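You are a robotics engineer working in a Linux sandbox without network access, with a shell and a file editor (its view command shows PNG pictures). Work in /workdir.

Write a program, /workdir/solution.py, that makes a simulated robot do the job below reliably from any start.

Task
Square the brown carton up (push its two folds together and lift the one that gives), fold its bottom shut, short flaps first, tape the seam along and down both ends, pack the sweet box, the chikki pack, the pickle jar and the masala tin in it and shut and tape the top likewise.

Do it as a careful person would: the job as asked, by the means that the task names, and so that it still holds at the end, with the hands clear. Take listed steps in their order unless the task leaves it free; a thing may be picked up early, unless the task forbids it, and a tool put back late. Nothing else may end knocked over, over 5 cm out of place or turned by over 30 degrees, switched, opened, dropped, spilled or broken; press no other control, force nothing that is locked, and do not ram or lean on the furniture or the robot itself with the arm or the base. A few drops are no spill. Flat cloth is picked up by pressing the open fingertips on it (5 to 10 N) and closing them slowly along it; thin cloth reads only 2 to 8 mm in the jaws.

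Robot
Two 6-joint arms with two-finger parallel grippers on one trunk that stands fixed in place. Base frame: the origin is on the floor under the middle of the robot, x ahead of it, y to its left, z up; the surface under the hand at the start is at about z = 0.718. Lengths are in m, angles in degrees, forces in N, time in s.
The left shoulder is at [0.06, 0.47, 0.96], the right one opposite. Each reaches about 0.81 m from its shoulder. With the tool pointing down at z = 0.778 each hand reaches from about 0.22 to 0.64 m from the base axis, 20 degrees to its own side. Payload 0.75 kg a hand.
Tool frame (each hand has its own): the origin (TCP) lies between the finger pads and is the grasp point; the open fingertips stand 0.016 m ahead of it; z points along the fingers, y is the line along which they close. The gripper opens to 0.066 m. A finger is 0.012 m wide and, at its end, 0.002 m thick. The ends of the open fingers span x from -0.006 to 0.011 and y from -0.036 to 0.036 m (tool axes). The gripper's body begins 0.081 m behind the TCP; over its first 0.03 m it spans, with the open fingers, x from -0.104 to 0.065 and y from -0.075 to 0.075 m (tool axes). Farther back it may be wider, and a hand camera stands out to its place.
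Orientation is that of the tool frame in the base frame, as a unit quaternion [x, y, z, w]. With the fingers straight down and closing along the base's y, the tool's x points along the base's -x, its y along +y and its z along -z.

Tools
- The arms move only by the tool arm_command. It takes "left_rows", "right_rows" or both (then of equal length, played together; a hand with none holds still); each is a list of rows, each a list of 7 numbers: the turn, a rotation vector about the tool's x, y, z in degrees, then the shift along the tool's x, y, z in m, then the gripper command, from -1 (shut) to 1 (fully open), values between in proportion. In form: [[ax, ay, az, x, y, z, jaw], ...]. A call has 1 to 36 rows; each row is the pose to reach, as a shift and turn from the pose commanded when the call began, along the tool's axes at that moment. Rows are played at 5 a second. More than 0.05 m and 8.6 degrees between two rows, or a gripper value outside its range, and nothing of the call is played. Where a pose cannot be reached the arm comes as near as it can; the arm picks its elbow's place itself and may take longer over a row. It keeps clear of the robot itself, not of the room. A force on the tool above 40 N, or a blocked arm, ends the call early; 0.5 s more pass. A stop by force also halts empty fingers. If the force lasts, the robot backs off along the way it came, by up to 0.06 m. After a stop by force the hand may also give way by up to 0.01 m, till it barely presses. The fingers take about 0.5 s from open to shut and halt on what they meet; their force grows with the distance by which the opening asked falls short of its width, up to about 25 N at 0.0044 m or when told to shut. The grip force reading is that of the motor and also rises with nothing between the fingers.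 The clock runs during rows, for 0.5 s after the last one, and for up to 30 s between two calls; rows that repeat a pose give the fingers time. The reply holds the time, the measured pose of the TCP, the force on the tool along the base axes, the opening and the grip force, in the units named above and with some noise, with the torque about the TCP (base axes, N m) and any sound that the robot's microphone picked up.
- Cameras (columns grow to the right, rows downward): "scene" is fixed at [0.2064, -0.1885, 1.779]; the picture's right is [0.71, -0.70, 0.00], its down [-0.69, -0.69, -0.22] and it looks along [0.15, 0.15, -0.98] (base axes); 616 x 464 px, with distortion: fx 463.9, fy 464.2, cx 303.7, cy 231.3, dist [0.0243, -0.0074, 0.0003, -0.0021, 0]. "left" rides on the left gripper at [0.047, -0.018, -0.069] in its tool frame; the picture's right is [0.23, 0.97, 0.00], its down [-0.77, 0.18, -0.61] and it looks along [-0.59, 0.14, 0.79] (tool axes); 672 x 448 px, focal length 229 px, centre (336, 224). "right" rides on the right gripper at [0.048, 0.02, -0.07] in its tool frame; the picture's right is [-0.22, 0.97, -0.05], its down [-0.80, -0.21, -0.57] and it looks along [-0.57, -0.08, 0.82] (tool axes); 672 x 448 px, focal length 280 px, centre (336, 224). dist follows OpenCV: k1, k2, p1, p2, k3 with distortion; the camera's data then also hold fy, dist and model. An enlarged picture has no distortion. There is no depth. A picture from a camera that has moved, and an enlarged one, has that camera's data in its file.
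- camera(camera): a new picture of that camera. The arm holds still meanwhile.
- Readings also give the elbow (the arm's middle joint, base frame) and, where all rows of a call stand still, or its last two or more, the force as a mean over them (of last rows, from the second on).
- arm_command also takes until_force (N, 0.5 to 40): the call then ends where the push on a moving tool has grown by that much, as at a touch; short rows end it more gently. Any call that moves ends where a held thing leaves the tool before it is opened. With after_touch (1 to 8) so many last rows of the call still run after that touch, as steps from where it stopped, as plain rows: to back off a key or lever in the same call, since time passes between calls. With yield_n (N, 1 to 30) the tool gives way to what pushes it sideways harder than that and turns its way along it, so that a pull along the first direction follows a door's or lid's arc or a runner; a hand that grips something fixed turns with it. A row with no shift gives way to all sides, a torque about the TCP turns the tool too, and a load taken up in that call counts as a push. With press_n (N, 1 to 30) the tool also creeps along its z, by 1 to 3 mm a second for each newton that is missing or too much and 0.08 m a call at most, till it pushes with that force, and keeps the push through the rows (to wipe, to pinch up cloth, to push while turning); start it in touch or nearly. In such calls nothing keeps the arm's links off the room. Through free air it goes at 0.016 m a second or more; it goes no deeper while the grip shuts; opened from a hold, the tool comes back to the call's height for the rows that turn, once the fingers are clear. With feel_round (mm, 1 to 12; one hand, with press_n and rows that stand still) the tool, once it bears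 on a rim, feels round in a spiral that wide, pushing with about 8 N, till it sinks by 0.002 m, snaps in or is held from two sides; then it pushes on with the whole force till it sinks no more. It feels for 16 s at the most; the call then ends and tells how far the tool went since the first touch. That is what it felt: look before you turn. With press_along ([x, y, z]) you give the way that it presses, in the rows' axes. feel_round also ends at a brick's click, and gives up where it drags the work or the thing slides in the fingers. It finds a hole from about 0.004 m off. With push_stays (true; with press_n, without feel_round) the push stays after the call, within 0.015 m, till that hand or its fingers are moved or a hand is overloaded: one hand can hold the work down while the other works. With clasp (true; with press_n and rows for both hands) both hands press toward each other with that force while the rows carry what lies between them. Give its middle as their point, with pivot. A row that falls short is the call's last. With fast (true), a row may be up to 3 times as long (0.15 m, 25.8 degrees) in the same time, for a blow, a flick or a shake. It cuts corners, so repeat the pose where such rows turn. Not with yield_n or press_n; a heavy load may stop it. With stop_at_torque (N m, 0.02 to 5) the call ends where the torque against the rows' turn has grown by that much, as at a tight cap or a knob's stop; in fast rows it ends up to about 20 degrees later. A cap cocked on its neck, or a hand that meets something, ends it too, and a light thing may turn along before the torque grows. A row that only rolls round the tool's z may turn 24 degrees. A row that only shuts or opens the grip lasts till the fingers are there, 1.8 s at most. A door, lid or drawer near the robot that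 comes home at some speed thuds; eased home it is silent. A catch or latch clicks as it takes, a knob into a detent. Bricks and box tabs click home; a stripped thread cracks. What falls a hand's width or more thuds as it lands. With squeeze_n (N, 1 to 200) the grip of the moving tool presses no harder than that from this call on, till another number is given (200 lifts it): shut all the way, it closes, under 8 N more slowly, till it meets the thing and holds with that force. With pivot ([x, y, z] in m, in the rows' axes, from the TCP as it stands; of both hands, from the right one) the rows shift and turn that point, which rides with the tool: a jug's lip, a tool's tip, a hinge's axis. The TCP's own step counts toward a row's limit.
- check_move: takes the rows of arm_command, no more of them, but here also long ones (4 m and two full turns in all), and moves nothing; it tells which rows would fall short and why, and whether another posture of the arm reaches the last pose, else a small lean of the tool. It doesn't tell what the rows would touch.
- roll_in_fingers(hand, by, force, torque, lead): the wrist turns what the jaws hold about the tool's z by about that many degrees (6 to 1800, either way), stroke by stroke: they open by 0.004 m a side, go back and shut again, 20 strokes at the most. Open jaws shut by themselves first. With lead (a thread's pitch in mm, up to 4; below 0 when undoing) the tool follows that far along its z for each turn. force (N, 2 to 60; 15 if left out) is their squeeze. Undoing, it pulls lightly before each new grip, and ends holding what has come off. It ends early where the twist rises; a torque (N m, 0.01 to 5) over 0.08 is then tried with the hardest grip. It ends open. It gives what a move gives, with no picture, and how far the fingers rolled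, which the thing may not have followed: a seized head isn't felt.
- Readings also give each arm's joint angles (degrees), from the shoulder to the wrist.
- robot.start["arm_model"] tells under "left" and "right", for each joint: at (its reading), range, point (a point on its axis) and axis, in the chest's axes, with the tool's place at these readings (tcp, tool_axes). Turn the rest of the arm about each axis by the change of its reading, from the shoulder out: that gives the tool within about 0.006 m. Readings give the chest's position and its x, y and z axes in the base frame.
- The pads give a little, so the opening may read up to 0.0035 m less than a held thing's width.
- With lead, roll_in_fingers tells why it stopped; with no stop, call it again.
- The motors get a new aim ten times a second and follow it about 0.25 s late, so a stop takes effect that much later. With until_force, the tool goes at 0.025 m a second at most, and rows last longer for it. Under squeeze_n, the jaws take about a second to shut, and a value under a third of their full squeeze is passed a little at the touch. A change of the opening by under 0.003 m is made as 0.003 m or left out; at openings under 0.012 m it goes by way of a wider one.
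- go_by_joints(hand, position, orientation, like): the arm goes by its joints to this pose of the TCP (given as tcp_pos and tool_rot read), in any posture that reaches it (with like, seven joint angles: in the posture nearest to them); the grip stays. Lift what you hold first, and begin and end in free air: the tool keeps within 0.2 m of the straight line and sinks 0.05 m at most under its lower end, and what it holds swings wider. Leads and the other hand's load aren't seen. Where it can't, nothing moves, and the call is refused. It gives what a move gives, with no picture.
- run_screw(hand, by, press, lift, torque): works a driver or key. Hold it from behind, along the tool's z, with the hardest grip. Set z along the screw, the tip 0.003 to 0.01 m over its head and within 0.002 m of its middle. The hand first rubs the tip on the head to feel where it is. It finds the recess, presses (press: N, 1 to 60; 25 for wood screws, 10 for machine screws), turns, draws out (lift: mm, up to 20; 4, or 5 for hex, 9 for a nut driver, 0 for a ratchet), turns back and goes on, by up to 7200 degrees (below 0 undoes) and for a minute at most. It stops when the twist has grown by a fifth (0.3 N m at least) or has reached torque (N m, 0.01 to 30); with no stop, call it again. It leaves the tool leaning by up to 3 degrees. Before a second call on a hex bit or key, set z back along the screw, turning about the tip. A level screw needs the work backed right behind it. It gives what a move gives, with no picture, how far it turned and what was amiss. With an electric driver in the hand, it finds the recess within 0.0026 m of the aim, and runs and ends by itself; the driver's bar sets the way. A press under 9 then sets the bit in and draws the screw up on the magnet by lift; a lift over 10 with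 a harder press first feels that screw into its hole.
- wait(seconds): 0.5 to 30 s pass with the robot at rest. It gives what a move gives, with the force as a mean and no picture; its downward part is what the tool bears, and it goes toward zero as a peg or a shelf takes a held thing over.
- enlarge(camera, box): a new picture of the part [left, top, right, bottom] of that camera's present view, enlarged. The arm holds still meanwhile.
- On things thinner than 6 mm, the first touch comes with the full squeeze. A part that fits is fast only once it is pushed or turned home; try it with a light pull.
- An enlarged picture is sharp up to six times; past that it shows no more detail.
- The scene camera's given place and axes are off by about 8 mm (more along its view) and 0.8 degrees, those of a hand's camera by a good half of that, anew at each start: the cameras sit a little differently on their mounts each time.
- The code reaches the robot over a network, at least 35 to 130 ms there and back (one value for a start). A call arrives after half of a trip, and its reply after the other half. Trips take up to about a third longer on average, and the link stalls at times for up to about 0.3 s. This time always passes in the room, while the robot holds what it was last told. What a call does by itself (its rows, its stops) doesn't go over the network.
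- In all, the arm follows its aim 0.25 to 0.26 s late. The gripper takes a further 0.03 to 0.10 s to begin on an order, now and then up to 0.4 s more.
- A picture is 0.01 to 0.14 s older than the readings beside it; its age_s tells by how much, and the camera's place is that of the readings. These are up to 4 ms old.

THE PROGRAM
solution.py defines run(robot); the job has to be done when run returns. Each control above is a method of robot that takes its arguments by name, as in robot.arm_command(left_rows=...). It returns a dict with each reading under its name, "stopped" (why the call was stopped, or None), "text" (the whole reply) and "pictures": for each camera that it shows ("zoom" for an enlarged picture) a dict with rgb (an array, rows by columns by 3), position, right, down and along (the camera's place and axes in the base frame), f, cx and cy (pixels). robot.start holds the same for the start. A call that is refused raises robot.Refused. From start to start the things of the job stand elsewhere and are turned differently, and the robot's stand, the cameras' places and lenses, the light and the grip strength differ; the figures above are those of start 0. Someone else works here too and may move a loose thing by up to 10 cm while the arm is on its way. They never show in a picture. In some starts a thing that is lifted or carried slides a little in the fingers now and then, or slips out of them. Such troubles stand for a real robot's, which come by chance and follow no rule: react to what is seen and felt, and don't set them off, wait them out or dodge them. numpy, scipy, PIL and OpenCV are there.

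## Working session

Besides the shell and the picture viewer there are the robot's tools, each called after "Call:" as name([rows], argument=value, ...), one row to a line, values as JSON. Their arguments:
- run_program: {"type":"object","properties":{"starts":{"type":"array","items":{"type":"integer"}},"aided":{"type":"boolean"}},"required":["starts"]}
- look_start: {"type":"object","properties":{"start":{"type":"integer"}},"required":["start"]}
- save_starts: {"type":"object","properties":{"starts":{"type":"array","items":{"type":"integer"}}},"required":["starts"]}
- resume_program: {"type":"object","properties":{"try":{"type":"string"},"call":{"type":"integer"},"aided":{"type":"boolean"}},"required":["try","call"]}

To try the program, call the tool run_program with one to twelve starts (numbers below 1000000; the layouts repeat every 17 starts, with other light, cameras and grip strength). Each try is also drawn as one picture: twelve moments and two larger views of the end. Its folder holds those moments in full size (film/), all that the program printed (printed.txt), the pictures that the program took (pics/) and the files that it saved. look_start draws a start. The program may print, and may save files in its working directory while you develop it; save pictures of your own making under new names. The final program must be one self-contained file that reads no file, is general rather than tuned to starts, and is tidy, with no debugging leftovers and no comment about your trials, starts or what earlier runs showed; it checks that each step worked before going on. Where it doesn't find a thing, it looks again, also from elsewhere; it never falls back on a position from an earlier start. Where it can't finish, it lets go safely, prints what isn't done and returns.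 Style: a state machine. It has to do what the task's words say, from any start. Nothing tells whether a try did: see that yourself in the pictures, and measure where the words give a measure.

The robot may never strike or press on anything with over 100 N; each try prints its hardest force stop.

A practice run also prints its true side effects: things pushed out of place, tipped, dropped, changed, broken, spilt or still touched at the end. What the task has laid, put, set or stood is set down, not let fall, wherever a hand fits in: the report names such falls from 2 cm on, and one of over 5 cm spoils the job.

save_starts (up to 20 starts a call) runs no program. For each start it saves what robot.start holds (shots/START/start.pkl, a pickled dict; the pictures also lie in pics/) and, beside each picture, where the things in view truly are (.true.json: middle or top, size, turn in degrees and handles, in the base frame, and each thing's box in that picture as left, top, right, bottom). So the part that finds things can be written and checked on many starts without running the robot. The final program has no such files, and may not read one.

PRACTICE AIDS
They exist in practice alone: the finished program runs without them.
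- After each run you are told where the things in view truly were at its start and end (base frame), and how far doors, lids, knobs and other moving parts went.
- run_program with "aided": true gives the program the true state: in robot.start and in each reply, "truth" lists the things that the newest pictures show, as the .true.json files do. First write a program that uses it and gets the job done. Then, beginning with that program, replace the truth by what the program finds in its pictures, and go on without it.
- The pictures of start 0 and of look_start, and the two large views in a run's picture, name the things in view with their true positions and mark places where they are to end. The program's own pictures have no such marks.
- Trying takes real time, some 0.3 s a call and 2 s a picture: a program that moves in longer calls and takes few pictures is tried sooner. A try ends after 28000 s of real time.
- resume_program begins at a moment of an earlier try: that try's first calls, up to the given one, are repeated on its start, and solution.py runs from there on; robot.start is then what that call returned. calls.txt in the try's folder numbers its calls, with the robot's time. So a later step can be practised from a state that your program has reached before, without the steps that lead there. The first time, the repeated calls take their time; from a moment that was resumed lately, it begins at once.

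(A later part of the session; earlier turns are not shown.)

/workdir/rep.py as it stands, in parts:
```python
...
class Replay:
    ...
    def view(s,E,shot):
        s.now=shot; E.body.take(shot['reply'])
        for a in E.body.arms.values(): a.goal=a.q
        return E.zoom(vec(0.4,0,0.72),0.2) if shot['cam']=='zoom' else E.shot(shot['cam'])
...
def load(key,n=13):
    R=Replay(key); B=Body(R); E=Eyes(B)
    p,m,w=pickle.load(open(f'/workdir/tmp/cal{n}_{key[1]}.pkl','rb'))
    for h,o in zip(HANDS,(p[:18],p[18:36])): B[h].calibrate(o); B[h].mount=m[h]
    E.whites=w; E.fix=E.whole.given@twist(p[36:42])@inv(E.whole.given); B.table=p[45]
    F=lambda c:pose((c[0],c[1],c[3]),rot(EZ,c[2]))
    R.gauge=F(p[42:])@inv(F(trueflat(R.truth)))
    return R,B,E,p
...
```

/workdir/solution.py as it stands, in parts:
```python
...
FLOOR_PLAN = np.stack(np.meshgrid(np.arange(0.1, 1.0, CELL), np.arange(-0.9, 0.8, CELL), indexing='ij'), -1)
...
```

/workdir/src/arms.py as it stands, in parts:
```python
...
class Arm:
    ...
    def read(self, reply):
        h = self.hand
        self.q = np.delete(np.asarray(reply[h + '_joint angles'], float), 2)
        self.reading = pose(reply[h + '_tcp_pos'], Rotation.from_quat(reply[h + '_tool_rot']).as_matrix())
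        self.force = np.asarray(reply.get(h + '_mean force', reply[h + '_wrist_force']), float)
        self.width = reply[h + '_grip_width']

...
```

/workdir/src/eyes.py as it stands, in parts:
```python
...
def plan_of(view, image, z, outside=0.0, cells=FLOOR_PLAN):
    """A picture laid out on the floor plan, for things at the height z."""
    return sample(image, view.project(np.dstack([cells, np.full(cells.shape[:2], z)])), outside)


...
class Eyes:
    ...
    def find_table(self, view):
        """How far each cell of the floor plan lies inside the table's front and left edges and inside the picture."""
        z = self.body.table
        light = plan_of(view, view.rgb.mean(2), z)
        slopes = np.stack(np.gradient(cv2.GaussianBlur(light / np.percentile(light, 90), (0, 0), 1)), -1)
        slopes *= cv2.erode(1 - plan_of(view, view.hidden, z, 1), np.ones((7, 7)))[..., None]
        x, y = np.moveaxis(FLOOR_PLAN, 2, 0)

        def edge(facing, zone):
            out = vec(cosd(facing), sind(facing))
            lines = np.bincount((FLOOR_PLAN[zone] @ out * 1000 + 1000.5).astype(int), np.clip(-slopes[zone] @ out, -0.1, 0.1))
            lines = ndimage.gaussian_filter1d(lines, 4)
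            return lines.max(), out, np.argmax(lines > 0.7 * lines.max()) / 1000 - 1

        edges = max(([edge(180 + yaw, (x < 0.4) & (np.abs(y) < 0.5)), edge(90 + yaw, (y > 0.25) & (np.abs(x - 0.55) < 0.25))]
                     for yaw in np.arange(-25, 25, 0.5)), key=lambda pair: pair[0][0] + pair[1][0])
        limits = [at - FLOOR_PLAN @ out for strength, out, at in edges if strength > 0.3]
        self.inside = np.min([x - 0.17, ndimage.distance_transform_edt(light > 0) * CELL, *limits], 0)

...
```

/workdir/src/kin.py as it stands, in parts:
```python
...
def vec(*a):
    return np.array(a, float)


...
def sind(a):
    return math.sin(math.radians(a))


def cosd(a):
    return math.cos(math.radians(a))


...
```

```bash
cd /workdir && for f in e36 e37 e38 e5; do echo "#### $f"; cat exp/$f.py; echo; done; cat dv.py tmp/layouts.py
```

```text
#### e36
#parts kin vis arms dev devcal
def main(robot):
    cal=CAL[2]; B,(K,H,G)=dev_body(robot,cal); zt=B.table
    T=G@H
    def rim():
        if not robot.fresh: return pose((0.39,0.01,zt+0.114),rot(EZ,-20))
        K=true_rim(robot,-20); K[:2,3]=true_walls(robot)[0][:2]; return K
    B.travel('right',shifted(T,EZ*0.08),[T]); H=true_hold(B,H) if robot.fresh else H; T=G@H
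    B.move(right=shifted(T,EZ*0.015),settle=0.002); B.move(right=T,speed=0.02)
    B['right'].weight=(0,TIP); B['right'].held=np.zeros((0,4)); B.press('right',0*EZ); log(robot.thing('red tape gun'))
    B.grip('right',OPEN); B.move(right=shifted(T,EZ*0.08)); log(robot.thing('red tape gun'))
    B.things['red tape gun']=(G@pose((-0.0365,-0.0087,0.029)),vec(0.153,0.063,0.029))
    K=true_rim(robot,-15); B.things['carton']=(K@pose((0,0,-0.093)),vec(0.115,0.08,0.095))
    C=K@pose((0,0,-0.084)); C2=pose((0.39,0.01,zt+0.086),rot(EZ,-20))
    def P(C,s,y,roll): return C@pose(R=rot(EY,roll))@placed(axes(-EY*s,EZ*s),TIP,(0,s*y,0))
    def way(s): 
        U=pose((*C[:2,3],zt+0.175),C[:3,:3]); V=pose((*C2[:2,3],zt+0.175),C2[:3,:3])
        return [P(C,s,0.11,0),P(C,s,0.083,0),P(C,s,0.0787,0),P(U,s,0.0787,0)]+[P(blend(U,V,k/6),s,0.0787,ROLL*k/6) for k in range(1,7)]+[P(C2,s,0.0787,ROLL),P(C2,s,0.12,ROLL)]
    ROLL=-180
    W={h:way(SIDE[h]) for h in HANDS}
    for h in HANDS:
        B.grip(h,0.03); B.travel(h,W[h][0],W[h][1:]); B.settle(h)
    def go(i,**k):
        B.move(left=W['left'][i],right=W['right'][i],**k); stat(B,i)
    go(1,speed=0.04,settle=0.002)
    for h in HANDS: B[h].push=(-SIDE[h]*C[:3,1]*6,TIP)
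    go(2,speed=0.01)
    for i in range(3,11):
        go(i,speed=0.05,spin=20)
    for h in HANDS: B[h].push=(0*EZ,TIP)
    go(11,speed=0.03)
    dmark('over',B,(K,H,G))
    K=rim(); B.things['carton']=(K@pose((0,0,-0.018)),vec(0.115,0.08,0.095))
    def P(s,th,r,lam=15):
        n=-EY*s; d=n*sind(th)+EZ*cosd(th)
        return K@placed(lean(n,90-lam)@rot(EZ,180),TIP,-n*0.0769+d*r/1000)
    steps=[(14,105,20),(25,55,20),(-10,55,18),(-35,55,15),(-60,55,10),(-80,55,10),(-100,55,10),(-115,55,15),(-125,55,15),(-135,55,20),(-145,55,20)]
    for h in HANDS:
        B.grip(h,OPEN); B.travel(h,P(SIDE[h],*steps[0]),[P(SIDE[h],*a) for a in steps]); B.settle(h)
    for a in steps[1:]:
        for h in HANDS: B[h].push=(K[:3,:3]@(SIDE[h]*EY*cosd(a[0])+EZ*sind(a[0]))*(6 if a[0]<0 else 0),TIP)
        B.move(left=P(1,*a),right=P(-1,*a),speed=0.03,spin=20); stat(B,a)
    for h in HANDS: B[h].push=(0*EZ,TIP)
    for a in [(-120,55,15),(-90,55,10),(-60,55,10),(-35,120,15)]:
        B.move(left=P(1,*a),right=P(-1,*a),speed=0.05,spin=20); stat(B,a)
    dmark('splayed',B,(K,H,G))
    B.move(right=shifted(B['right'].aim,vec(-0.03,-0.22,0.03)))
    for n in ('sweet box','chikki pack','pickle jar','masala tin'):
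        t=robot.truth[n]; B.things[n]=(pose(t['centre'],rot(EZ,t['yaw'])),np.array(t['size'])/2)
    hs=robot.truth['sweet box']['size'][2]
    for n,x,y,z,off in (('chikki pack',0.055,0,0.007,0.012),('sweet box',-0.009,0,0.005,0.015),('masala tin',0,-0.032,0.005+hs,0),('pickle jar',0,0.032,0.005+hs,0)):
        t=robot.truth[n]; h=t['size'][2]
        K=rim(); F=pose((*K[:2,3],zt),K[:3,:3])
        B.things['carton']=(K@pose((0,0,-0.018)),vec(0.115,0.08,0.095)); B.things['flaps']=(K,vec(0.11,0.155,0.02))
        Hg=placed(axes(-EZ,EY),TIP,(off,0,h-0.018))
        yaws=[t['yaw'],t['yaw']+180] if 'box' in n or 'pack' in n else [0,-30,30]
        def aim(t): return min((pose((*t['centre'][:2],zt),rot(EZ,a))@Hg for a in yaws),key=lambda T:min([abs(q[5]) for q in B['left'].solutions(T) if q[4]>0],default=999))
        best=aim(t); B.grip('left',OPEN); B.travel('left',shifted(best,EZ*0.05),[best]); B.settle('left'); B.things.pop(n)
        robot.camera(camera='left'); best=aim(robot.truth[n]); B.move(left=shifted(best,EZ*0.05),settle=0.002); B.move(left=best,speed=0.04,settle=0.002); w=B.grip('left',0,10); rp(B,'left')
        B['left'].weight=(1.5,TIP)
        B.move(left=shifted(best,EZ*0.07),speed=0.05); rp(B,'left'); log(robot.thing(n))
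        B['left'].held=np.c_[apply(inv(Hg),[(-0.03,0,h/2),(0.03,0,h/2)]),(0.04,0.04)]
        def P(x,z): return F@pose((x,0.05 if z>0.14 else 0 if z>0.1 else y,z+0.002),rot(EY,-14*(x>0.03))@rot(EZ,-90))@Hg
        B.travel('left',P(x*0.5,0.16),[P(x,z)]); B.move(left=P(x*0.75,0.125),settle=0.0015); log(robot.thing(n))
        for p in (P(x*0.75,z+0.04),P(x,z+0.02),P(x,z+0.004),P(x,z-0.002)):
            B.move(left=p,speed=0.04); log(robot.thing(n),(apply(inv(F),robot.truth[n]['centre'])*1000).round())
        B['left'].weight=(0,TIP); B['left'].held=np.zeros((0,4))
        B.grip('left',min(w+0.01,OPEN)); B.move(left=P(x,z+0.022),speed=0.04); B.move(left=[P(x*0.75,z+0.04),P(x*0.75,0.125),P(x*0.5,0.16)]); stat(B,'out'); log(robot.thing(n),(apply(inv(F),robot.truth[n]['centre'])*1000).round())
    robot.camera(camera='left')
    B.move(left=shifted(B['left'].aim,vec(0,0.2,0)))
    snap(robot,K[:3,3]); dmark('packed',B,(K,H,G))

#### e37
#parts kin vis arms dev devcal
def main(robot):
    cal=CAL[2]; B,(K,H,G)=dev_body(robot,cal); zt=B.table
    def rim(K):
        if robot.fresh: K=true_rim(robot,-20)
        B.things['carton']=(K@pose((0,0,-0.018)),vec(0.115,0.08,0.095)); B.things['flaps']=(K,vec(0.11,0.155,0.02)); return K
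    K=rim(K)
    def P(s,X,z,*_):
        return K@placed(lean(-EY*s,68),TIP,(-s*(0.1118+0.033-X/1000),0.005*s,z/1000-0.0039))
    steps=[(-22,100,0),(-22,54,0),(0,55,3),(23,50,3),(40,33,4),(46,12,5),(44,-5,5),(36,-27,5)]
    for h in HANDS:
        B.grip(h,OPEN); B.travel(h,P(SIDE[h],*steps[0]),[P(SIDE[h],*a) for a in steps]); B.settle(h)
    for a in steps[1:]:
        for h in HANDS: B[h].push=(K[:3,:3]@unit(SIDE[h]*EX*a[1]-EZ*a[0])*a[2],TIP)
        B.move(left=P(1,*a),right=P(-1,*a),speed=0.03,spin=20); stat(B,a)
    for h in HANDS: B[h].jaw=-1; B[h].push=(-3*EZ,TIP)
    B.play({h:[B[h].goal]*6 for h in HANDS},squeeze_n=200); stat(B,(B['left'].width,B['right'].width))
    for h in HANDS: B[h].jaw=1
    B.play({h:[B[h].goal]*4 for h in HANDS}); stat(B,'open')
    for h in HANDS: B[h].push=(0*EZ,TIP)
    B.move(left=[P(1,40,0),P(1,40,40),shifted(P(1,40,70),EY*0.15)],right=[P(-1,40,0),P(-1,40,40),shifted(P(-1,40,70),-EY*0.15)],speed=0.06); stat(B,'free')
    K=rim(K); dmark('short',B,(K,H,G))
    def P(s,th,r,el,f):
        n=-EY*s; d=n*sind(th)+EZ*cosd(th)
        return K@placed(lean(n,el),vec(0.0093 if th>el else -0.001,0,0.016),-n*0.0769+d*r/1000)
    steps=[(-90,110,45,0),(-105,85,45,0),(-92,62,45,0),(-72,60,45,3),(-50,57,45,4),(-28,57,42,4),(0,57,25,4),(30,57,25,4),(60,57,28,5),(80,56,30,6),(91,53,30,8),(60,55,30,2),(25,80,30,0)]
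    for h in HANDS:
        B.travel(h,P(SIDE[h],*steps[0]),[P(SIDE[h],*a) for a in steps]); B.settle(h)
    for a in steps[1:]:
        th=max(a[0],-28)
        for h in HANDS: B[h].push=(K[:3,:3]@(-SIDE[h]*EY*cosd(th)-EZ*sind(th))*a[3],TIP)
        B.move(left=P(1,*a),right=P(-1,*a),speed=0.03,spin=20); stat(B,a)
    B.move(left=P(1,0,110,30,0),right=P(-1,0,110,30,0))
    K=rim(K); B.things.pop('flaps'); snap(robot,K[:3,3]); dmark('long',B,(K,H,G))

#### e38
#parts kin vis arms dev devcal
def main(robot):
    cal=CAL[2]; B,(K,H,G)=dev_body(robot,cal); zt=B.table
    def P(s,th,r,el,f):
        n=-EY*s; d=n*sind(th)+EZ*cosd(th)
        return K@placed(lean(n,el)@rot(EZ,180),vec(0.0093 if th<el else -0.001,0,0.016),-n*0.0769+d*r/1000)
    steps=[(-90,110,45,0),(-105,85,45,0),(-92,62,45,0),(-72,60,48,3),(-50,57,48,4),(-28,57,42,4),(0,57,25,4),(30,57,25,3),(60,57,25,3),(80,56,25,4),(90,52,25,8)]
    def L(y,z,el,x=-30): return K@placed(lean(-EY,el)@rot(EZ,180),CO,(x/1000,y/1000,z/1000))
    for h in HANDS:
        B.travel(h,P(SIDE[h],*steps[0]),[P(SIDE[h],*a) for a in steps]); B.settle(h)
    for a in steps[1:]:
        th=max(a[0],-28)
        for h in HANDS: B[h].push=(K[:3,:3]@(-SIDE[h]*EY*cosd(th)-EZ*sind(th))*a[3],TIP)
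        B.move(left=P(1,*a),right=P(-1,*a),speed=0.04,spin=20); stat(B,a)
    B['left'].push=(-3*EZ,TIP); B.move(left=[L(15,6,23,0),L(-10,6,21)],speed=0.03); stat(B,'across')
    B['left'].push=(-10*EZ,TIP); B.move(left=L(-10,2,23),speed=0.03); stat(B,'down')
    B['right'].push=(0*EZ,TIP); B.move(right=shifted(B['right'].aim,K[:3,:3]@vec(0,-0.05,0.07))); stat(B,'alone'); robot.camera(camera='right')
    K=true_rim(robot,-20); B.things.pop('flaps'); B.things['carton']=(K@pose((0,0,-LONG_RIM)),vec(0.115,0.08,0.06))
    g=robot.truth['red tape gun']; R=rot(EZ,g['yaw']); G=pose(vec(*g['centre'][:2],zt)-R@vec(-0.0365,-0.0087,0),R)
    def hold(el): return placed(lean(EX,el)@rot(EZ,180),(0.004,0,0.006),(-0.069,-0.024,0.018))
    H=hold(46); T=G@H
    way=[shifted(T,EZ*0.07-R@EX*0.005),shifted(T,-R@EX*0.005),T,shifted(T,EZ*0.04),shifted(T,EZ*0.1)]
    B.travel('right',way[0],way[1:]); B.settle('right'); log(robot.thing('red tape gun'))
    box=B.things.pop('red tape gun')
    B.move(right=way[1:3],speed=0.05); B.grip('right',0)
    B['right'].weight=(3.0,apply(inv(H),(-0.01,-0.01,0.029)))
    B.move(right=way[3],speed=0.03); B.move(right=way[4])
    B['right'].held=np.c_[apply(inv(H),[(0,0,0.029),(0.09,-0.05,0.029)]),(0.06,0.04)]
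    H=placed(lean(EX,39)@rot(EZ,180),(0.004,0,0.006),(-0.0715,-0.026,0.018))
    def W(x,z,pitch,fx=0,fz=0,yaw=0): return K@work(vec(x/1000,0,z/1000),180+yaw,pitch)@H
    B.travel('right',W(150,60,20),[W(140,-55,40),W(0,14,33),W(-126,-46,-18)])
    def go(*a,speed=0.02,settle=0):
        B['right'].push=(K[:3,:3]@vec(a[3],0,a[4]),apply(inv(H),ROLLER))
        B.move(right=W(*a),speed=speed,spin=20,settle=settle); r=B['right']; g=robot.truth['red tape gun']
        log(a,(apply(inv(K)@r.tool@inv(H),ROLLER)*1000).round(),g['tilt'],(apply(inv(K),g['centre'])*1000).round(),r.width,robot.thing('brown carton')[12:-24])
    dmark('held',B,(K,H,G))
    go(150,10,25,0,0); go(140,-52,40,0,0)
    if robot.fresh: H=true_hold(B,H)
    go(130,-52,42,0,0); robot.camera(camera='right'); robot.camera(camera='left')
    for z in (-52,-36,-20,-4): go(126,z,42,-11,0)
    for a in [(134,-4,40,0,0),(130,24,35,0,0),(104,24,33,0,0)]: go(*a)
    if robot.fresh: H=true_hold(B,H)
    go(104,18,33,0,0,settle=0.0015); robot.camera(camera='right'); robot.camera(camera='left')
    for x in (104,85,65,45): go(x,14,33,0,-7)
    B['left'].push=(0*EZ,TIP); B.move(left=[L(-5,15,25),L(50,15,30)],speed=0.04); stat(B,'lifted')
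    B['left'].push=(-10*EZ,TIP); B.move(left=L(50,2,35),speed=0.03); stat(B,'pressed')
    for a in [(0,14,33,0,-7),(-50,14,28,0,-7),(-104,14,22,0,-7),(-104,24,20,0,0),(-134,24,-10,0,0),(-134,-8,-22,0,0)]: go(*a)
    if robot.fresh: H=true_hold(B,H)
    go(-131,-8,-22,0,0,settle=0.0015); robot.camera(camera='right'); robot.camera(camera='left')
    for z in (-8,-16,-24,-32,-40,-46): go(-126,z,-23-z/9,8,0)
    dmark('end',B,(K,H,G))
    for p in (-10,-5,0,5,10,15):
        go(-126,-46,p,8,0)
        if 'snap' in str(B.reply.get('heard')): break
    for a in [(-145,-46,10,0,0),(-160,0,15,0,0),(-160,60,25,0,0)]: go(*a)
    B['left'].push=(0*EZ,TIP); B.move(left=shifted(B['left'].aim,vec(0,0.15,0.1)))
    B.travel('right',work(vec(0.4,-0.4,zt+0.25),164,20)@H)
    snap(robot,K[:3,3]); stat(B,'end')
    dmark('cut',B,(K,H,G))

#### e5
#parts kin vis arms dev devcal
def down(yaw,lean=0.0):
    return rot(EZ,yaw)@rot(EY,-lean)@axes(-EZ,EY)
def shift_good(B,robot,name,to,yaw2=None):
    B.things.pop(name)
    for k in range(3):
        t=robot.truth[name]; c=np.array(t['centre']); yaw=t['yaw'] if t['size'][0]>0.07 else -30
        yaw=wrap(2*(yaw+30))/2-30
        T=placed(down(yaw),(0.004,0,0),vec(c[0],c[1],max(c[2],B.table+0.022)))
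        B.travel('left',shifted(T,EZ*0.07))
        if np.linalg.norm(np.array(robot.truth[name]['centre'])-c)<0.003: break
    box=(pose(t['centre'], rot(EZ, t['yaw'])), np.array(t['size']) / 2)
    B.settle('left'); B.move(left=T); rp(B,'left',name)
    B.grip('left',0,10); B.move(left=shifted(T,EZ*0.1)); rp(B,'left','up'); log(robot.thing(name))
    U=pose((*to,T[2,3]+0.002),down(yaw if yaw2 is None else yaw2))
    B.move(left=[shifted(U,EZ*0.1)],speed=0.15); B.move(left=U); B.grip('left',OPEN); B.move(left=shifted(U,EZ*0.08))
    B.things[name]=(U@inv(T)@box[0],box[1]); log(robot.thing(name))
def main(robot):
    cal=CAL[2]; B,ex=dev_body(robot,cal)
    def st(t): log(t,robot.angles(),robot.thing('brown carton'))
    x,y,yaw,zt=cal['carton']
    o=vec(x,y,zt); u=rot(EZ,yaw)@EX; v=np.cross(EZ,u)
    P=lambda a,b,z:o+a*u+b*v+z*EZ
    shift_good(B,robot,'chikki pack',(0.55,0.48),-90)
    shift_good(B,robot,'sweet box',(0.44,0.48),-90)
    shift_good(B,robot,'masala tin',(0.32,0.48),0)
    # drag the flat carton left with the right hand
    T=placed(down(yaw+90),TIP,P(0.075,0,0.0125))
    B.travel('right',shifted(T,EZ*0.04)); B.settle('right'); rp(B,'right'); B.move(right=T,speed=0.04); rp(B,'right')
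    B.press('right',-4*EZ); rp(B,'right','press4')
    B.press('right',-8*EZ); rp(B,'right','press8')
    B.press('right',-4*EZ); rp(B,'right','press4')
    B.move(right=placed(down(0),TIP,vec(0.43,-0.075,zt+0.0125)),speed=0.04); rp(B,'right');st('dragged')
    B.press('right',0*EZ); B.move(right=shifted(B['right'].aim,EZ*0.05)); rp(B,'right')
    B.travel('right',pose((0.43,-0.3,0.85),down(0)))
    robot.camera(camera='scene'); st('seen')
    dmark('flat',B)

import sys,json,glob,pickle,os
sys.path.insert(0,'/workdir/src')
from kin import *
exec(open('/workdir/src/vis.py').read())
from PIL import Image
np.set_printoptions(precision=4,suppress=True,linewidth=200)
def rundir(n=None):
    if isinstance(n,tuple): return glob.glob(f'/workdir/runs/{n[0]:03d}_*start{n[1]}')[0]
    return sorted(glob.glob('/workdir/runs/*'),key=lambda s:int(os.path.basename(s).split('_')[0]))[-1] if n is None else glob.glob(f'/workdir/runs/{n:03d}_*')[0]
def loadpic(f):
    f=f.rsplit('.',1)[0]
    p={k:(np.array(v) if isinstance(v,list) else v) for k,v in json.load(open(f+'.json')).items()}
    p['rgb']=np.array(Image.open(f+'.png').convert('RGB')); return p
def campose(p):
    R=np.column_stack([p['right'],p['down'],p['along']]);U,_,V=np.linalg.svd(R)
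    return pose(p['position'],U@V)
def proj(p,X,C=None):
    c=apply(inv(campose(p) if C is None else C),X); x=c[...,0]/c[...,2]; y=c[...,1]/c[...,2]
    if 'dist' in p:
        k1,k2,p1,p2,k3=p['dist']; r=x*x+y*y; g=1+k1*r+k2*r*r+k3*r**3
        x,y=x*g+2*p1*x*y+p2*(r+2*x*x),y*g+p1*(r+2*y*y)+2*p2*x*y
    return np.stack([p['cx']+p['f']*x,p['cy']+p.get('fy',p['f'])*y],-1)
def back(p,uv,z):
    C=campose(p); d=C[:3,:3]@vec((uv[0]-p['cx'])/p['f'],(uv[1]-p['cy'])/p['f'],1)
    return C[:3,3]+d*(z-C[2,3])/d[2]
def ortho(p,o,ex,ey,xr,yr,res=0.0005,grid=0.01,gamma=1.0):
    xs=np.arange(xr[0],xr[1],res); ys=np.arange(yr[1],yr[0],-res)
    X=o+xs[None,:,None]*ex+ys[:,None,None]*ey
    uv=proj(p,X).astype(np.float32)
    im=cv2.remap(p['rgb'],uv[...,0],uv[...,1],cv2.INTER_CUBIC)
    im=(255*(im/255.)**gamma).astype(np.uint8)
    if grid:
        ov=im.copy()
        for k in range(int(np.ceil(xr[0]/grid)),int(xr[1]/grid)+1):
            c=int(round((k*grid-xr[0])/res)); cv2.line(ov,(c,0),(c,im.shape[0]),(255,255,0) if k%5==0 else (0,255,255),1)
        for k in range(int(np.ceil(yr[0]/grid)),int(yr[1]/grid)+1):
            c=int(round((yr[1]-k*grid)/res)); cv2.line(ov,(0,c),(im.shape[1],c),(255,255,0) if k%5==0 else (0,255,255),1)
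        im=cv2.addWeighted(im,0.75,ov,0.25,0)
        for k in range(int(np.ceil(xr[0]/grid)),int(xr[1]/grid)+1):
            if k%5==0: cv2.putText(im,f'{k*grid*1000:.0f}',(int((k*grid-xr[0])/res)+2,12),0,0.4,(255,255,0))
        for k in range(int(np.ceil(yr[0]/grid)),int(yr[1]/grid)+1):
            if k%5==0: cv2.putText(im,f'{k*grid*1000:.0f}',(2,int((yr[1]-k*grid)/res)-2),0,0.4,(255,255,0))
    return im
def save(ims,f='/workdir/tmp/a.png',cols=None):
    if isinstance(ims,np.ndarray): ims=[ims]
    cols=cols or len(ims); w=max(i.shape[1] for i in ims); h=max(i.shape[0] for i in ims)
    M=np.zeros((h*((len(ims)+cols-1)//cols),w*cols,3),np.uint8)
    for k,i in enumerate(ims): M[k//cols*h:k//cols*h+i.shape[0],k%cols*w:k%cols*w+i.shape[1]]=i if i.ndim==3 else i[...,None]
    Image.fromarray(M).save(f)
def pics(n=None,kind=''):
    return sorted(glob.glob(rundir(n)+f'/pics/*{kind}.png'),key=lambda s:int(os.path.basename(s).split('_')[0]))
def calls(n=None): return pickle.load(open(rundir(n)+'/calls.pkl','rb'))
def toolof(r,h): return pose(r[h+'_tcp_pos'],Rotation.from_quat(r[h+'_tool_rot']).as_matrix())

def overlay(view,parts,edges=None,col=(0,255,0)):
    im=np.clip(view.rgb,0,255).astype(np.uint8).copy()
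    for p in outline(view,parts,view.pose,2)[2]: im[int(round(p[1])),int(round(p[0]))]=col
    if edges is not None:
        for p in edges[2]:
            cv2.circle(im,(int(round(p[0])),int(round(p[1]))),1,(255,0,255),-1)
    return im
def alltruth(s):
    T={}
    for c in ['scene','left','right']:
        for t in json.load(open(f'/workdir/shots/{s}/pics/000_{c}.true.json'))['things']: T[t['name']]=t
    return T

FLATNAMES={'brown carton':0,'brown carton right wall':1,'brown carton back wall':2,'brown carton left wall':3,'brown carton front top flap':4,'brown carton right top flap':5,'brown carton back top flap':6,'brown carton left top flap':7,'brown carton front bottom flap':8,'brown carton right bottom flap':9,'brown carton back bottom flap':10,'brown carton left bottom flap':11}
def trueflat(T):
    flat=carton_parts(2.1)
    return optimize.least_squares(lambda p:np.concatenate([apply(lying(*p),flat[i].mean(0))-T[n]['centre'] for n,i in FLATNAMES.items() if n in T]),[0.45,0,-90,0.71]).x
from dv import *
ims=[]
for s in (2,19,36,7,24,41,8,25,42):
    T=alltruth(s); p=loadpic(f'shots/{s}/pics/000_scene.png'); f=trueflat(T); zt=f[3]; c=dict(centre=(f[0],f[1],zt),yaw=f[2])
    im=ortho(p,vec(0,0,zt),-EY,EX,(-0.65,0.8),(0.1,0.95),res=0.0038,grid=0,gamma=0.7).copy()
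    def px(X): X=np.asarray(X); return np.c_[(-X[:,1]+0.65)/0.0038,(0.95-X[:,0])/0.0038].astype(np.int32)
    G=pose(c['centre'],rot(EZ,c['yaw'])); cv2.polylines(im,[px(apply(G,[(-.11,.131,0),(-.11,-.131,0),(.26,-.131,0),(.26,.131,0)]))],False,(255,255,0))
    for n,t in T.items():
        if n in('sweet box','chikki pack','pickle jar','masala tin','red tape gun','leaflet'):
            a,b=np.array(t['size'][:2])/2; cv2.polylines(im,[px(apply(pose(t['centre'],rot(EZ,t['yaw'])),[(a,b,0),(-a,b,0),(-a,-b,0),(a,-b,0)]))],n!='red tape gun',(0,255,0))
    cv2.polylines(im,[px([(0.29,0.3),(0.58,0.3),(0.58,-0.3),(0.29,-0.3)])],True,(0,0,255))
    cv2.putText(im,f"{s} {c['yaw']:.0f} g{T.get('red tape gun',{}).get('yaw',999):.0f}",(4,215),0,0.5,(255,255,255))
    ims.append(im)
save(ims,cols=3)
```

```bash
cd /workdir && export OMP_NUM_THREADS=1 OPENBLAS_NUM_THREADS=1 && python3 - <<'E'
import re
s=open('src/eyes.py').read()
s=s.replace("np.clip(-slopes[zone] @ out, -0.1, 0.1))","np.clip(-slopes[zone] @ out, -0.1, 0.1), 2500)").replace("np.arange(-25, 25, 0.5)","np.arange(-24.75, 25, 0.5)")
open('src/eyes.py','w').write(s)
E
time python3 tmp/det.py
```

```text
leaf miss [] mean [ 2.8  1.3 -0.7] max [9.11 6.36 3.2 ] min [-2.49 -3.2 ]
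chikki pack whole miss [7] mean [ 0.3  0.  -1.2 -4.  -2.2 -1.7  0.5  0.8] max [4.6  4.55 6.78 9.13 5.09 4.47 0.81 1.  ] min [0. 0.]
chikki pack zoom miss [] mean [ 0.3  0.1 -0.2 -0.1 -0.  -0.5  0.6  0.9] max [3.25 1.9  0.67 1.62 1.18 3.05 0.84 1.  ] min [0.44 0.76]
chikki pack hover miss [] mean [-0.1 -0.1 -0.  -0.3 -0.1 -0.5  0.7  0.9] max [5.2  1.81 0.93 2.83 1.85 3.18 0.89 1.  ] min [0.37 0.79]
sweet box whole miss [] mean [ 0.3 -0.3  0.  -5.  -2.1 -1.9  0.5  0.9] max [ 8.35  3.42  3.32 14.49  5.94  5.81  0.83  1.  ] min [0.27 0.61]
sweet box zoom miss [] mean [ 0.3 -0.  -0.2 -1.9 -0.8 -1.   0.7  1. ] max [3.69 2.43 0.92 5.06 2.49 4.46 0.85 1.  ] min [0.43 0.83]
sweet box hover miss [] mean [ 0.  -0.4  0.1 -0.2 -0.1 -0.4  0.7  0.9] max [6.6  3.42 0.75 8.38 3.33 4.5  0.82 1.  ] min [0.47 0.66]
masala tin whole miss [] mean [0.3 0.7 0.  2.1 2.1 0.2 0.8 0.4] max [6.19 6.62 0.   8.   8.   4.   0.94 0.5 ] min [0.59 0.3 ]
masala tin zoom miss [] mean [-0.1  0.4  0.   0.6  0.6  0.2  0.8  0.3] max [3.37 2.21 0.   8.   8.   4.   0.93 0.56] min [0.68 0.25]
masala tin hover miss [] mean [0.3 0.2 0.  0.4 0.4 0.2 0.8 0.4] max [5.57 4.51 0.   6.   6.   4.   0.93 0.44] min [0.43 0.29]
pickle jar whole miss [] mean [ 0.2 -0.5  0.  -0.1 -0.1 -0.2  0.6  1. ] max [3.39 4.24 0.   2.49 2.49 2.37 0.8  1.  ] min [0.37 0.89]
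pickle jar zoom miss [] mean [ 0.2 -0.6  0.   0.   0.  -0.   0.6  1. ] max [3.32 3.19 0.   1.53 1.53 1.38 0.75 1.  ] min [0.39 0.97]
pickle jar hover miss [] mean [ 0.6  0.1  0.  -0.1 -0.1 -0.2  0.6  1. ] max [5.36 2.27 0.   0.82 0.82 0.87 0.76 1.  ] min [0.31 0.95]
gun all miss [] mean [-0.   0.7 -0.   0.7  0.9] max [1.56 1.74 0.46 0.76 0.98] min [0.56 0.86]
gun scene miss [7] mean [-0.7  1.7  0.1  0.6  0.9] max [1.97 3.17 1.38 0.69 1.  ] min [0.07 0.  ]
gun near miss [] mean [-0.   0.8  0.3  0.6  1. ] max [2.94 1.86 0.81 0.75 1.  ] min [0.53 0.76]
[[[0.67 0.74 0.79 0.81 0.81 0.8  0.76 0.82 0.79 0.94 0.88 0.8  0.8  0.65 0.94 0.7  0.59]
  [0.35 0.36 0.36 0.37 0.31 0.42 0.38 0.5  0.3  0.38 0.34 0.38 0.35 0.32 0.36 0.34 0.41]]

 [[0.7  0.79 0.77 0.75 0.73 0.73 0.74 0.77 0.74 0.88 0.79 0.73 0.82 0.68 0.93 0.72 0.68]
  [0.28 0.35 0.31 0.34 0.29 0.56 0.35 0.35 0.25 0.32 0.28 0.41 0.3  0.33 0.4  0.33 0.39]]

 [[0.79 0.43 0.73 0.92 0.86 0.7  0.81 0.89 0.76 0.83 0.93 0.79 0.77 0.79 0.9  0.71 0.65]
  [0.31 0.35 0.31 0.38 0.34 0.37 0.44 0.39 0.29 0.35 0.36 0.39 0.37 0.33 0.44 0.32 0.39]]]
real	0m45.145s
user	1m22.728s
sys	0m1.576s
```

View /workdir/tmp/a.png

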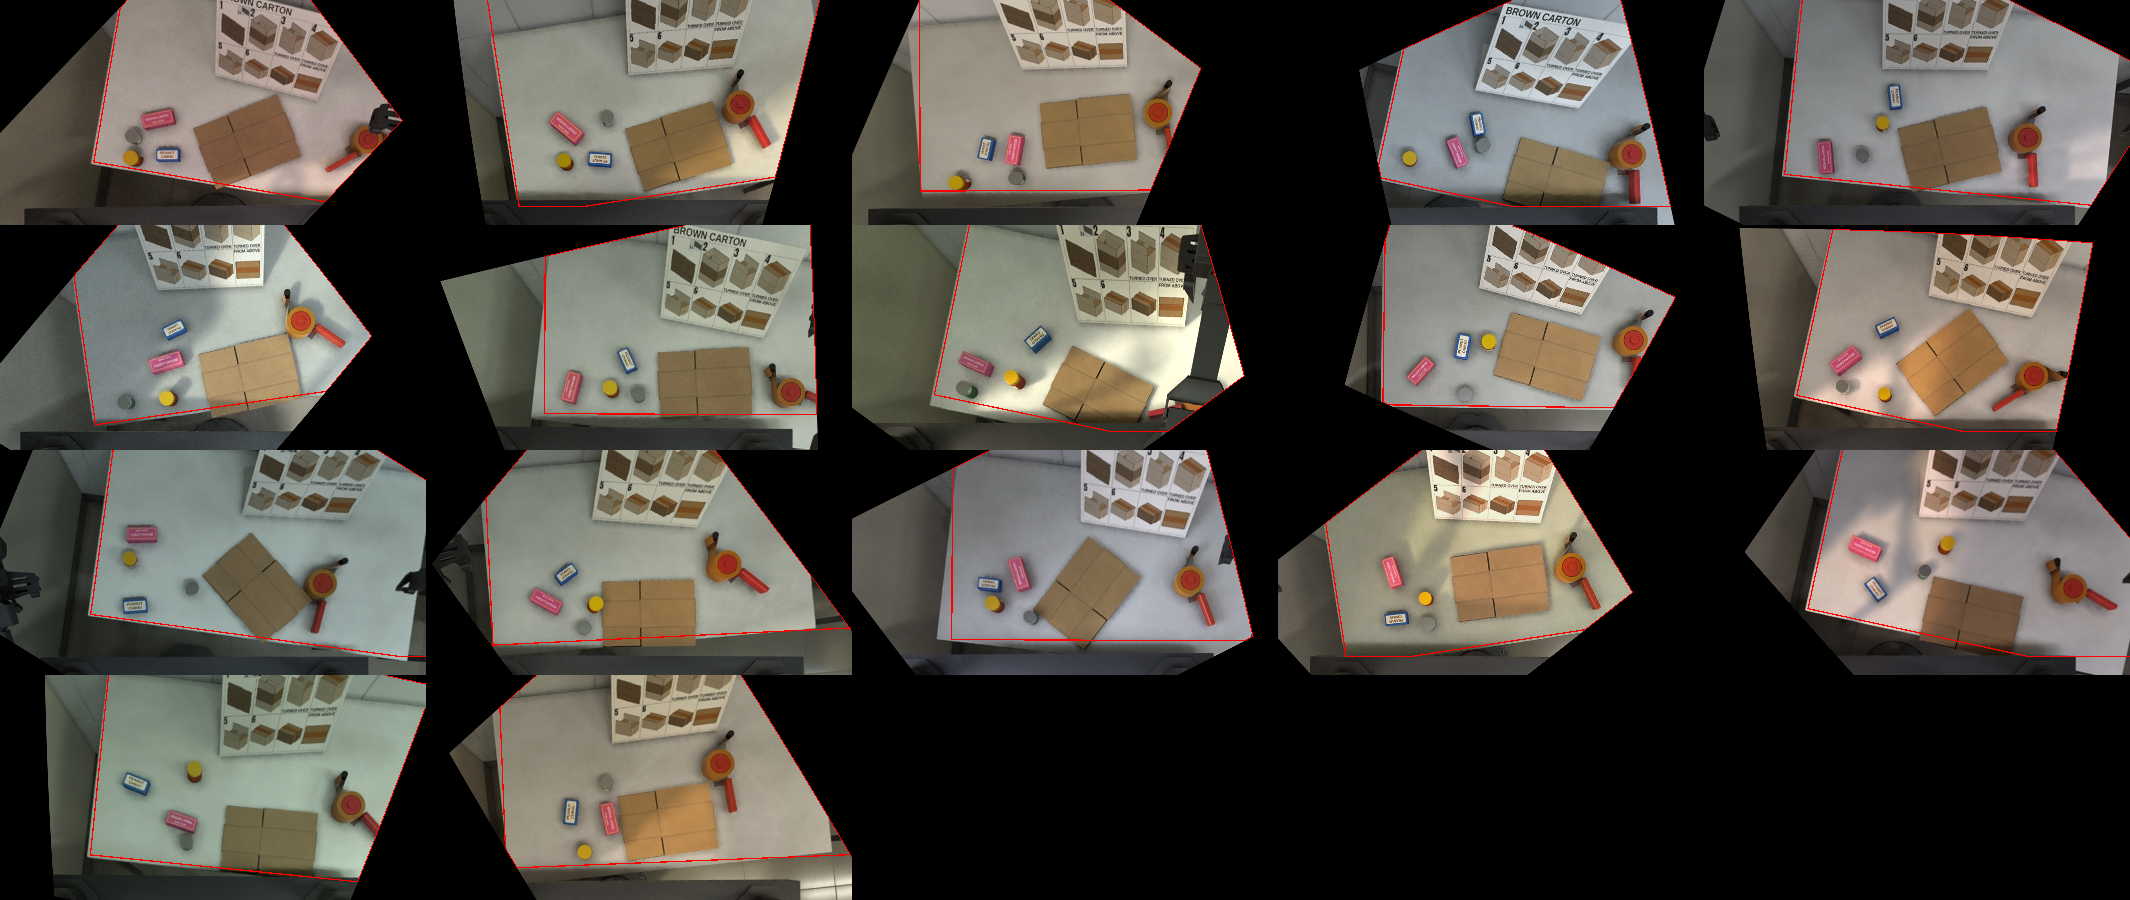

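```bash
cd /workdir && export OMP_NUM_THREADS=1 OPENBLAS_NUM_THREADS=1 && cat > tmp/t.py <<'E'
import sys; sys.path.insert(0,'/workdir')
from rep import *
for key in ((64,12),(64,6)):
    R,B,E,p=load(key,8); view=R.view(E,R.shots[0])
    z = B.table
    light = plan_of(view, view.rgb.mean(2), z)
    slopes = np.stack(np.gradient(cv2.GaussianBlur(light / np.percentile(light, 90), (0, 0), 1)), -1)
    slopes *= cv2.erode(1 - plan_of(view, view.hidden, z, 1), np.ones((7, 7)))[..., None]
    x, y = np.moveaxis(FLOOR_PLAN, 2, 0)
    def edge(facing, zone):
        out = vec(cosd(facing), sind(facing))
        lines = np.bincount((FLOOR_PLAN[zone] @ out * 1000 + 1000.5).astype(int), np.clip(-slopes[zone] @ out, -0.1, 0.1),2500)
        lines = ndimage.gaussian_filter1d(lines, 4)
        return round(lines.max(),2), lines.argmax()-1000
    for yaw in range(-10,4): print(yaw,edge(180 + yaw, (x < 0.4) & (np.abs(y) < 0.5)), edge(90 + yaw, (y > 0.25) & (np.abs(x - 0.55) < 0.25)))
E
python3 tmp/t.py
```

```text
-10 (np.float64(0.96), np.int64(-164)) (np.float64(1.56), np.int64(515))
-9 (np.float64(1.04), np.int64(-172)) (np.float64(2.01), np.int64(508))
-8 (np.float64(1.14), np.int64(-179)) (np.float64(2.47), np.int64(500))
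-7 (np.float64(1.23), np.int64(-186)) (np.float64(2.73), np.int64(491))
-6 (np.float64(1.32), np.int64(-193)) (np.float64(2.69), np.int64(483))
-5 (np.float64(1.41), np.int64(-200)) (np.float64(2.36), np.int64(474))
-4 (np.float64(1.52), np.int64(-207)) (np.float64(1.9), np.int64(465))
-3 (np.float64(1.81), np.int64(-242)) (np.float64(1.48), np.int64(455))
-2 (np.float64(2.41), np.int64(-231)) (np.float64(1.2), np.int64(442))
-1 (np.float64(3.53), np.int64(-228)) (np.float64(1.01), np.int64(429))
0 (np.float64(3.74), np.int64(-226)) (np.float64(0.87), np.int64(417))
1 (np.float64(3.09), np.int64(-226)) (np.float64(0.77), np.int64(403))
2 (np.float64(2.29), np.int64(-230)) (np.float64(0.69), np.int64(389))
3 (np.float64(1.76), np.int64(-236)) (np.float64(0.63), np.int64(375))
-10 (np.float64(0.64), np.int64(-249)) (np.float64(1.51), np.int64(433))
-9 (np.float64(0.67), np.int64(-214)) (np.float64(1.91), np.int64(427))
-8 (np.float64(0.75), np.int64(-233)) (np.float64(2.36), np.int64(419))
-7 (np.float64(0.86), np.int64(-222)) (np.float64(2.7), np.int64(411))
-6 (np.float64(0.99), np.int64(-231)) (np.float64(2.75), np.int64(402))
-5 (np.float64(1.18), np.int64(-232)) (np.float64(2.52), np.int64(393))
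-4 (np.float64(1.43), np.int64(-233)) (np.float64(2.09), np.int64(385))
-3 (np.float64(1.76), np.int64(-233)) (np.float64(1.67), np.int64(377))
-2 (np.float64(2.19), np.int64(-234)) (np.float64(1.36), np.int64(370))
-1 (np.float64(2.86), np.int64(-234)) (np.float64(1.13), np.int64(361))
0 (np.float64(3.32), np.int64(-232)) (np.float64(0.96), np.int64(349))
1 (np.float64(2.91), np.int64(-233)) (np.float64(0.83), np.int64(339))
2 (np.float64(2.06), np.int64(-236)) (np.float64(0.73), np.int64(330))
3 (np.float64(1.63), np.int64(-243)) (np.float64(0.66), np.int64(313))
```

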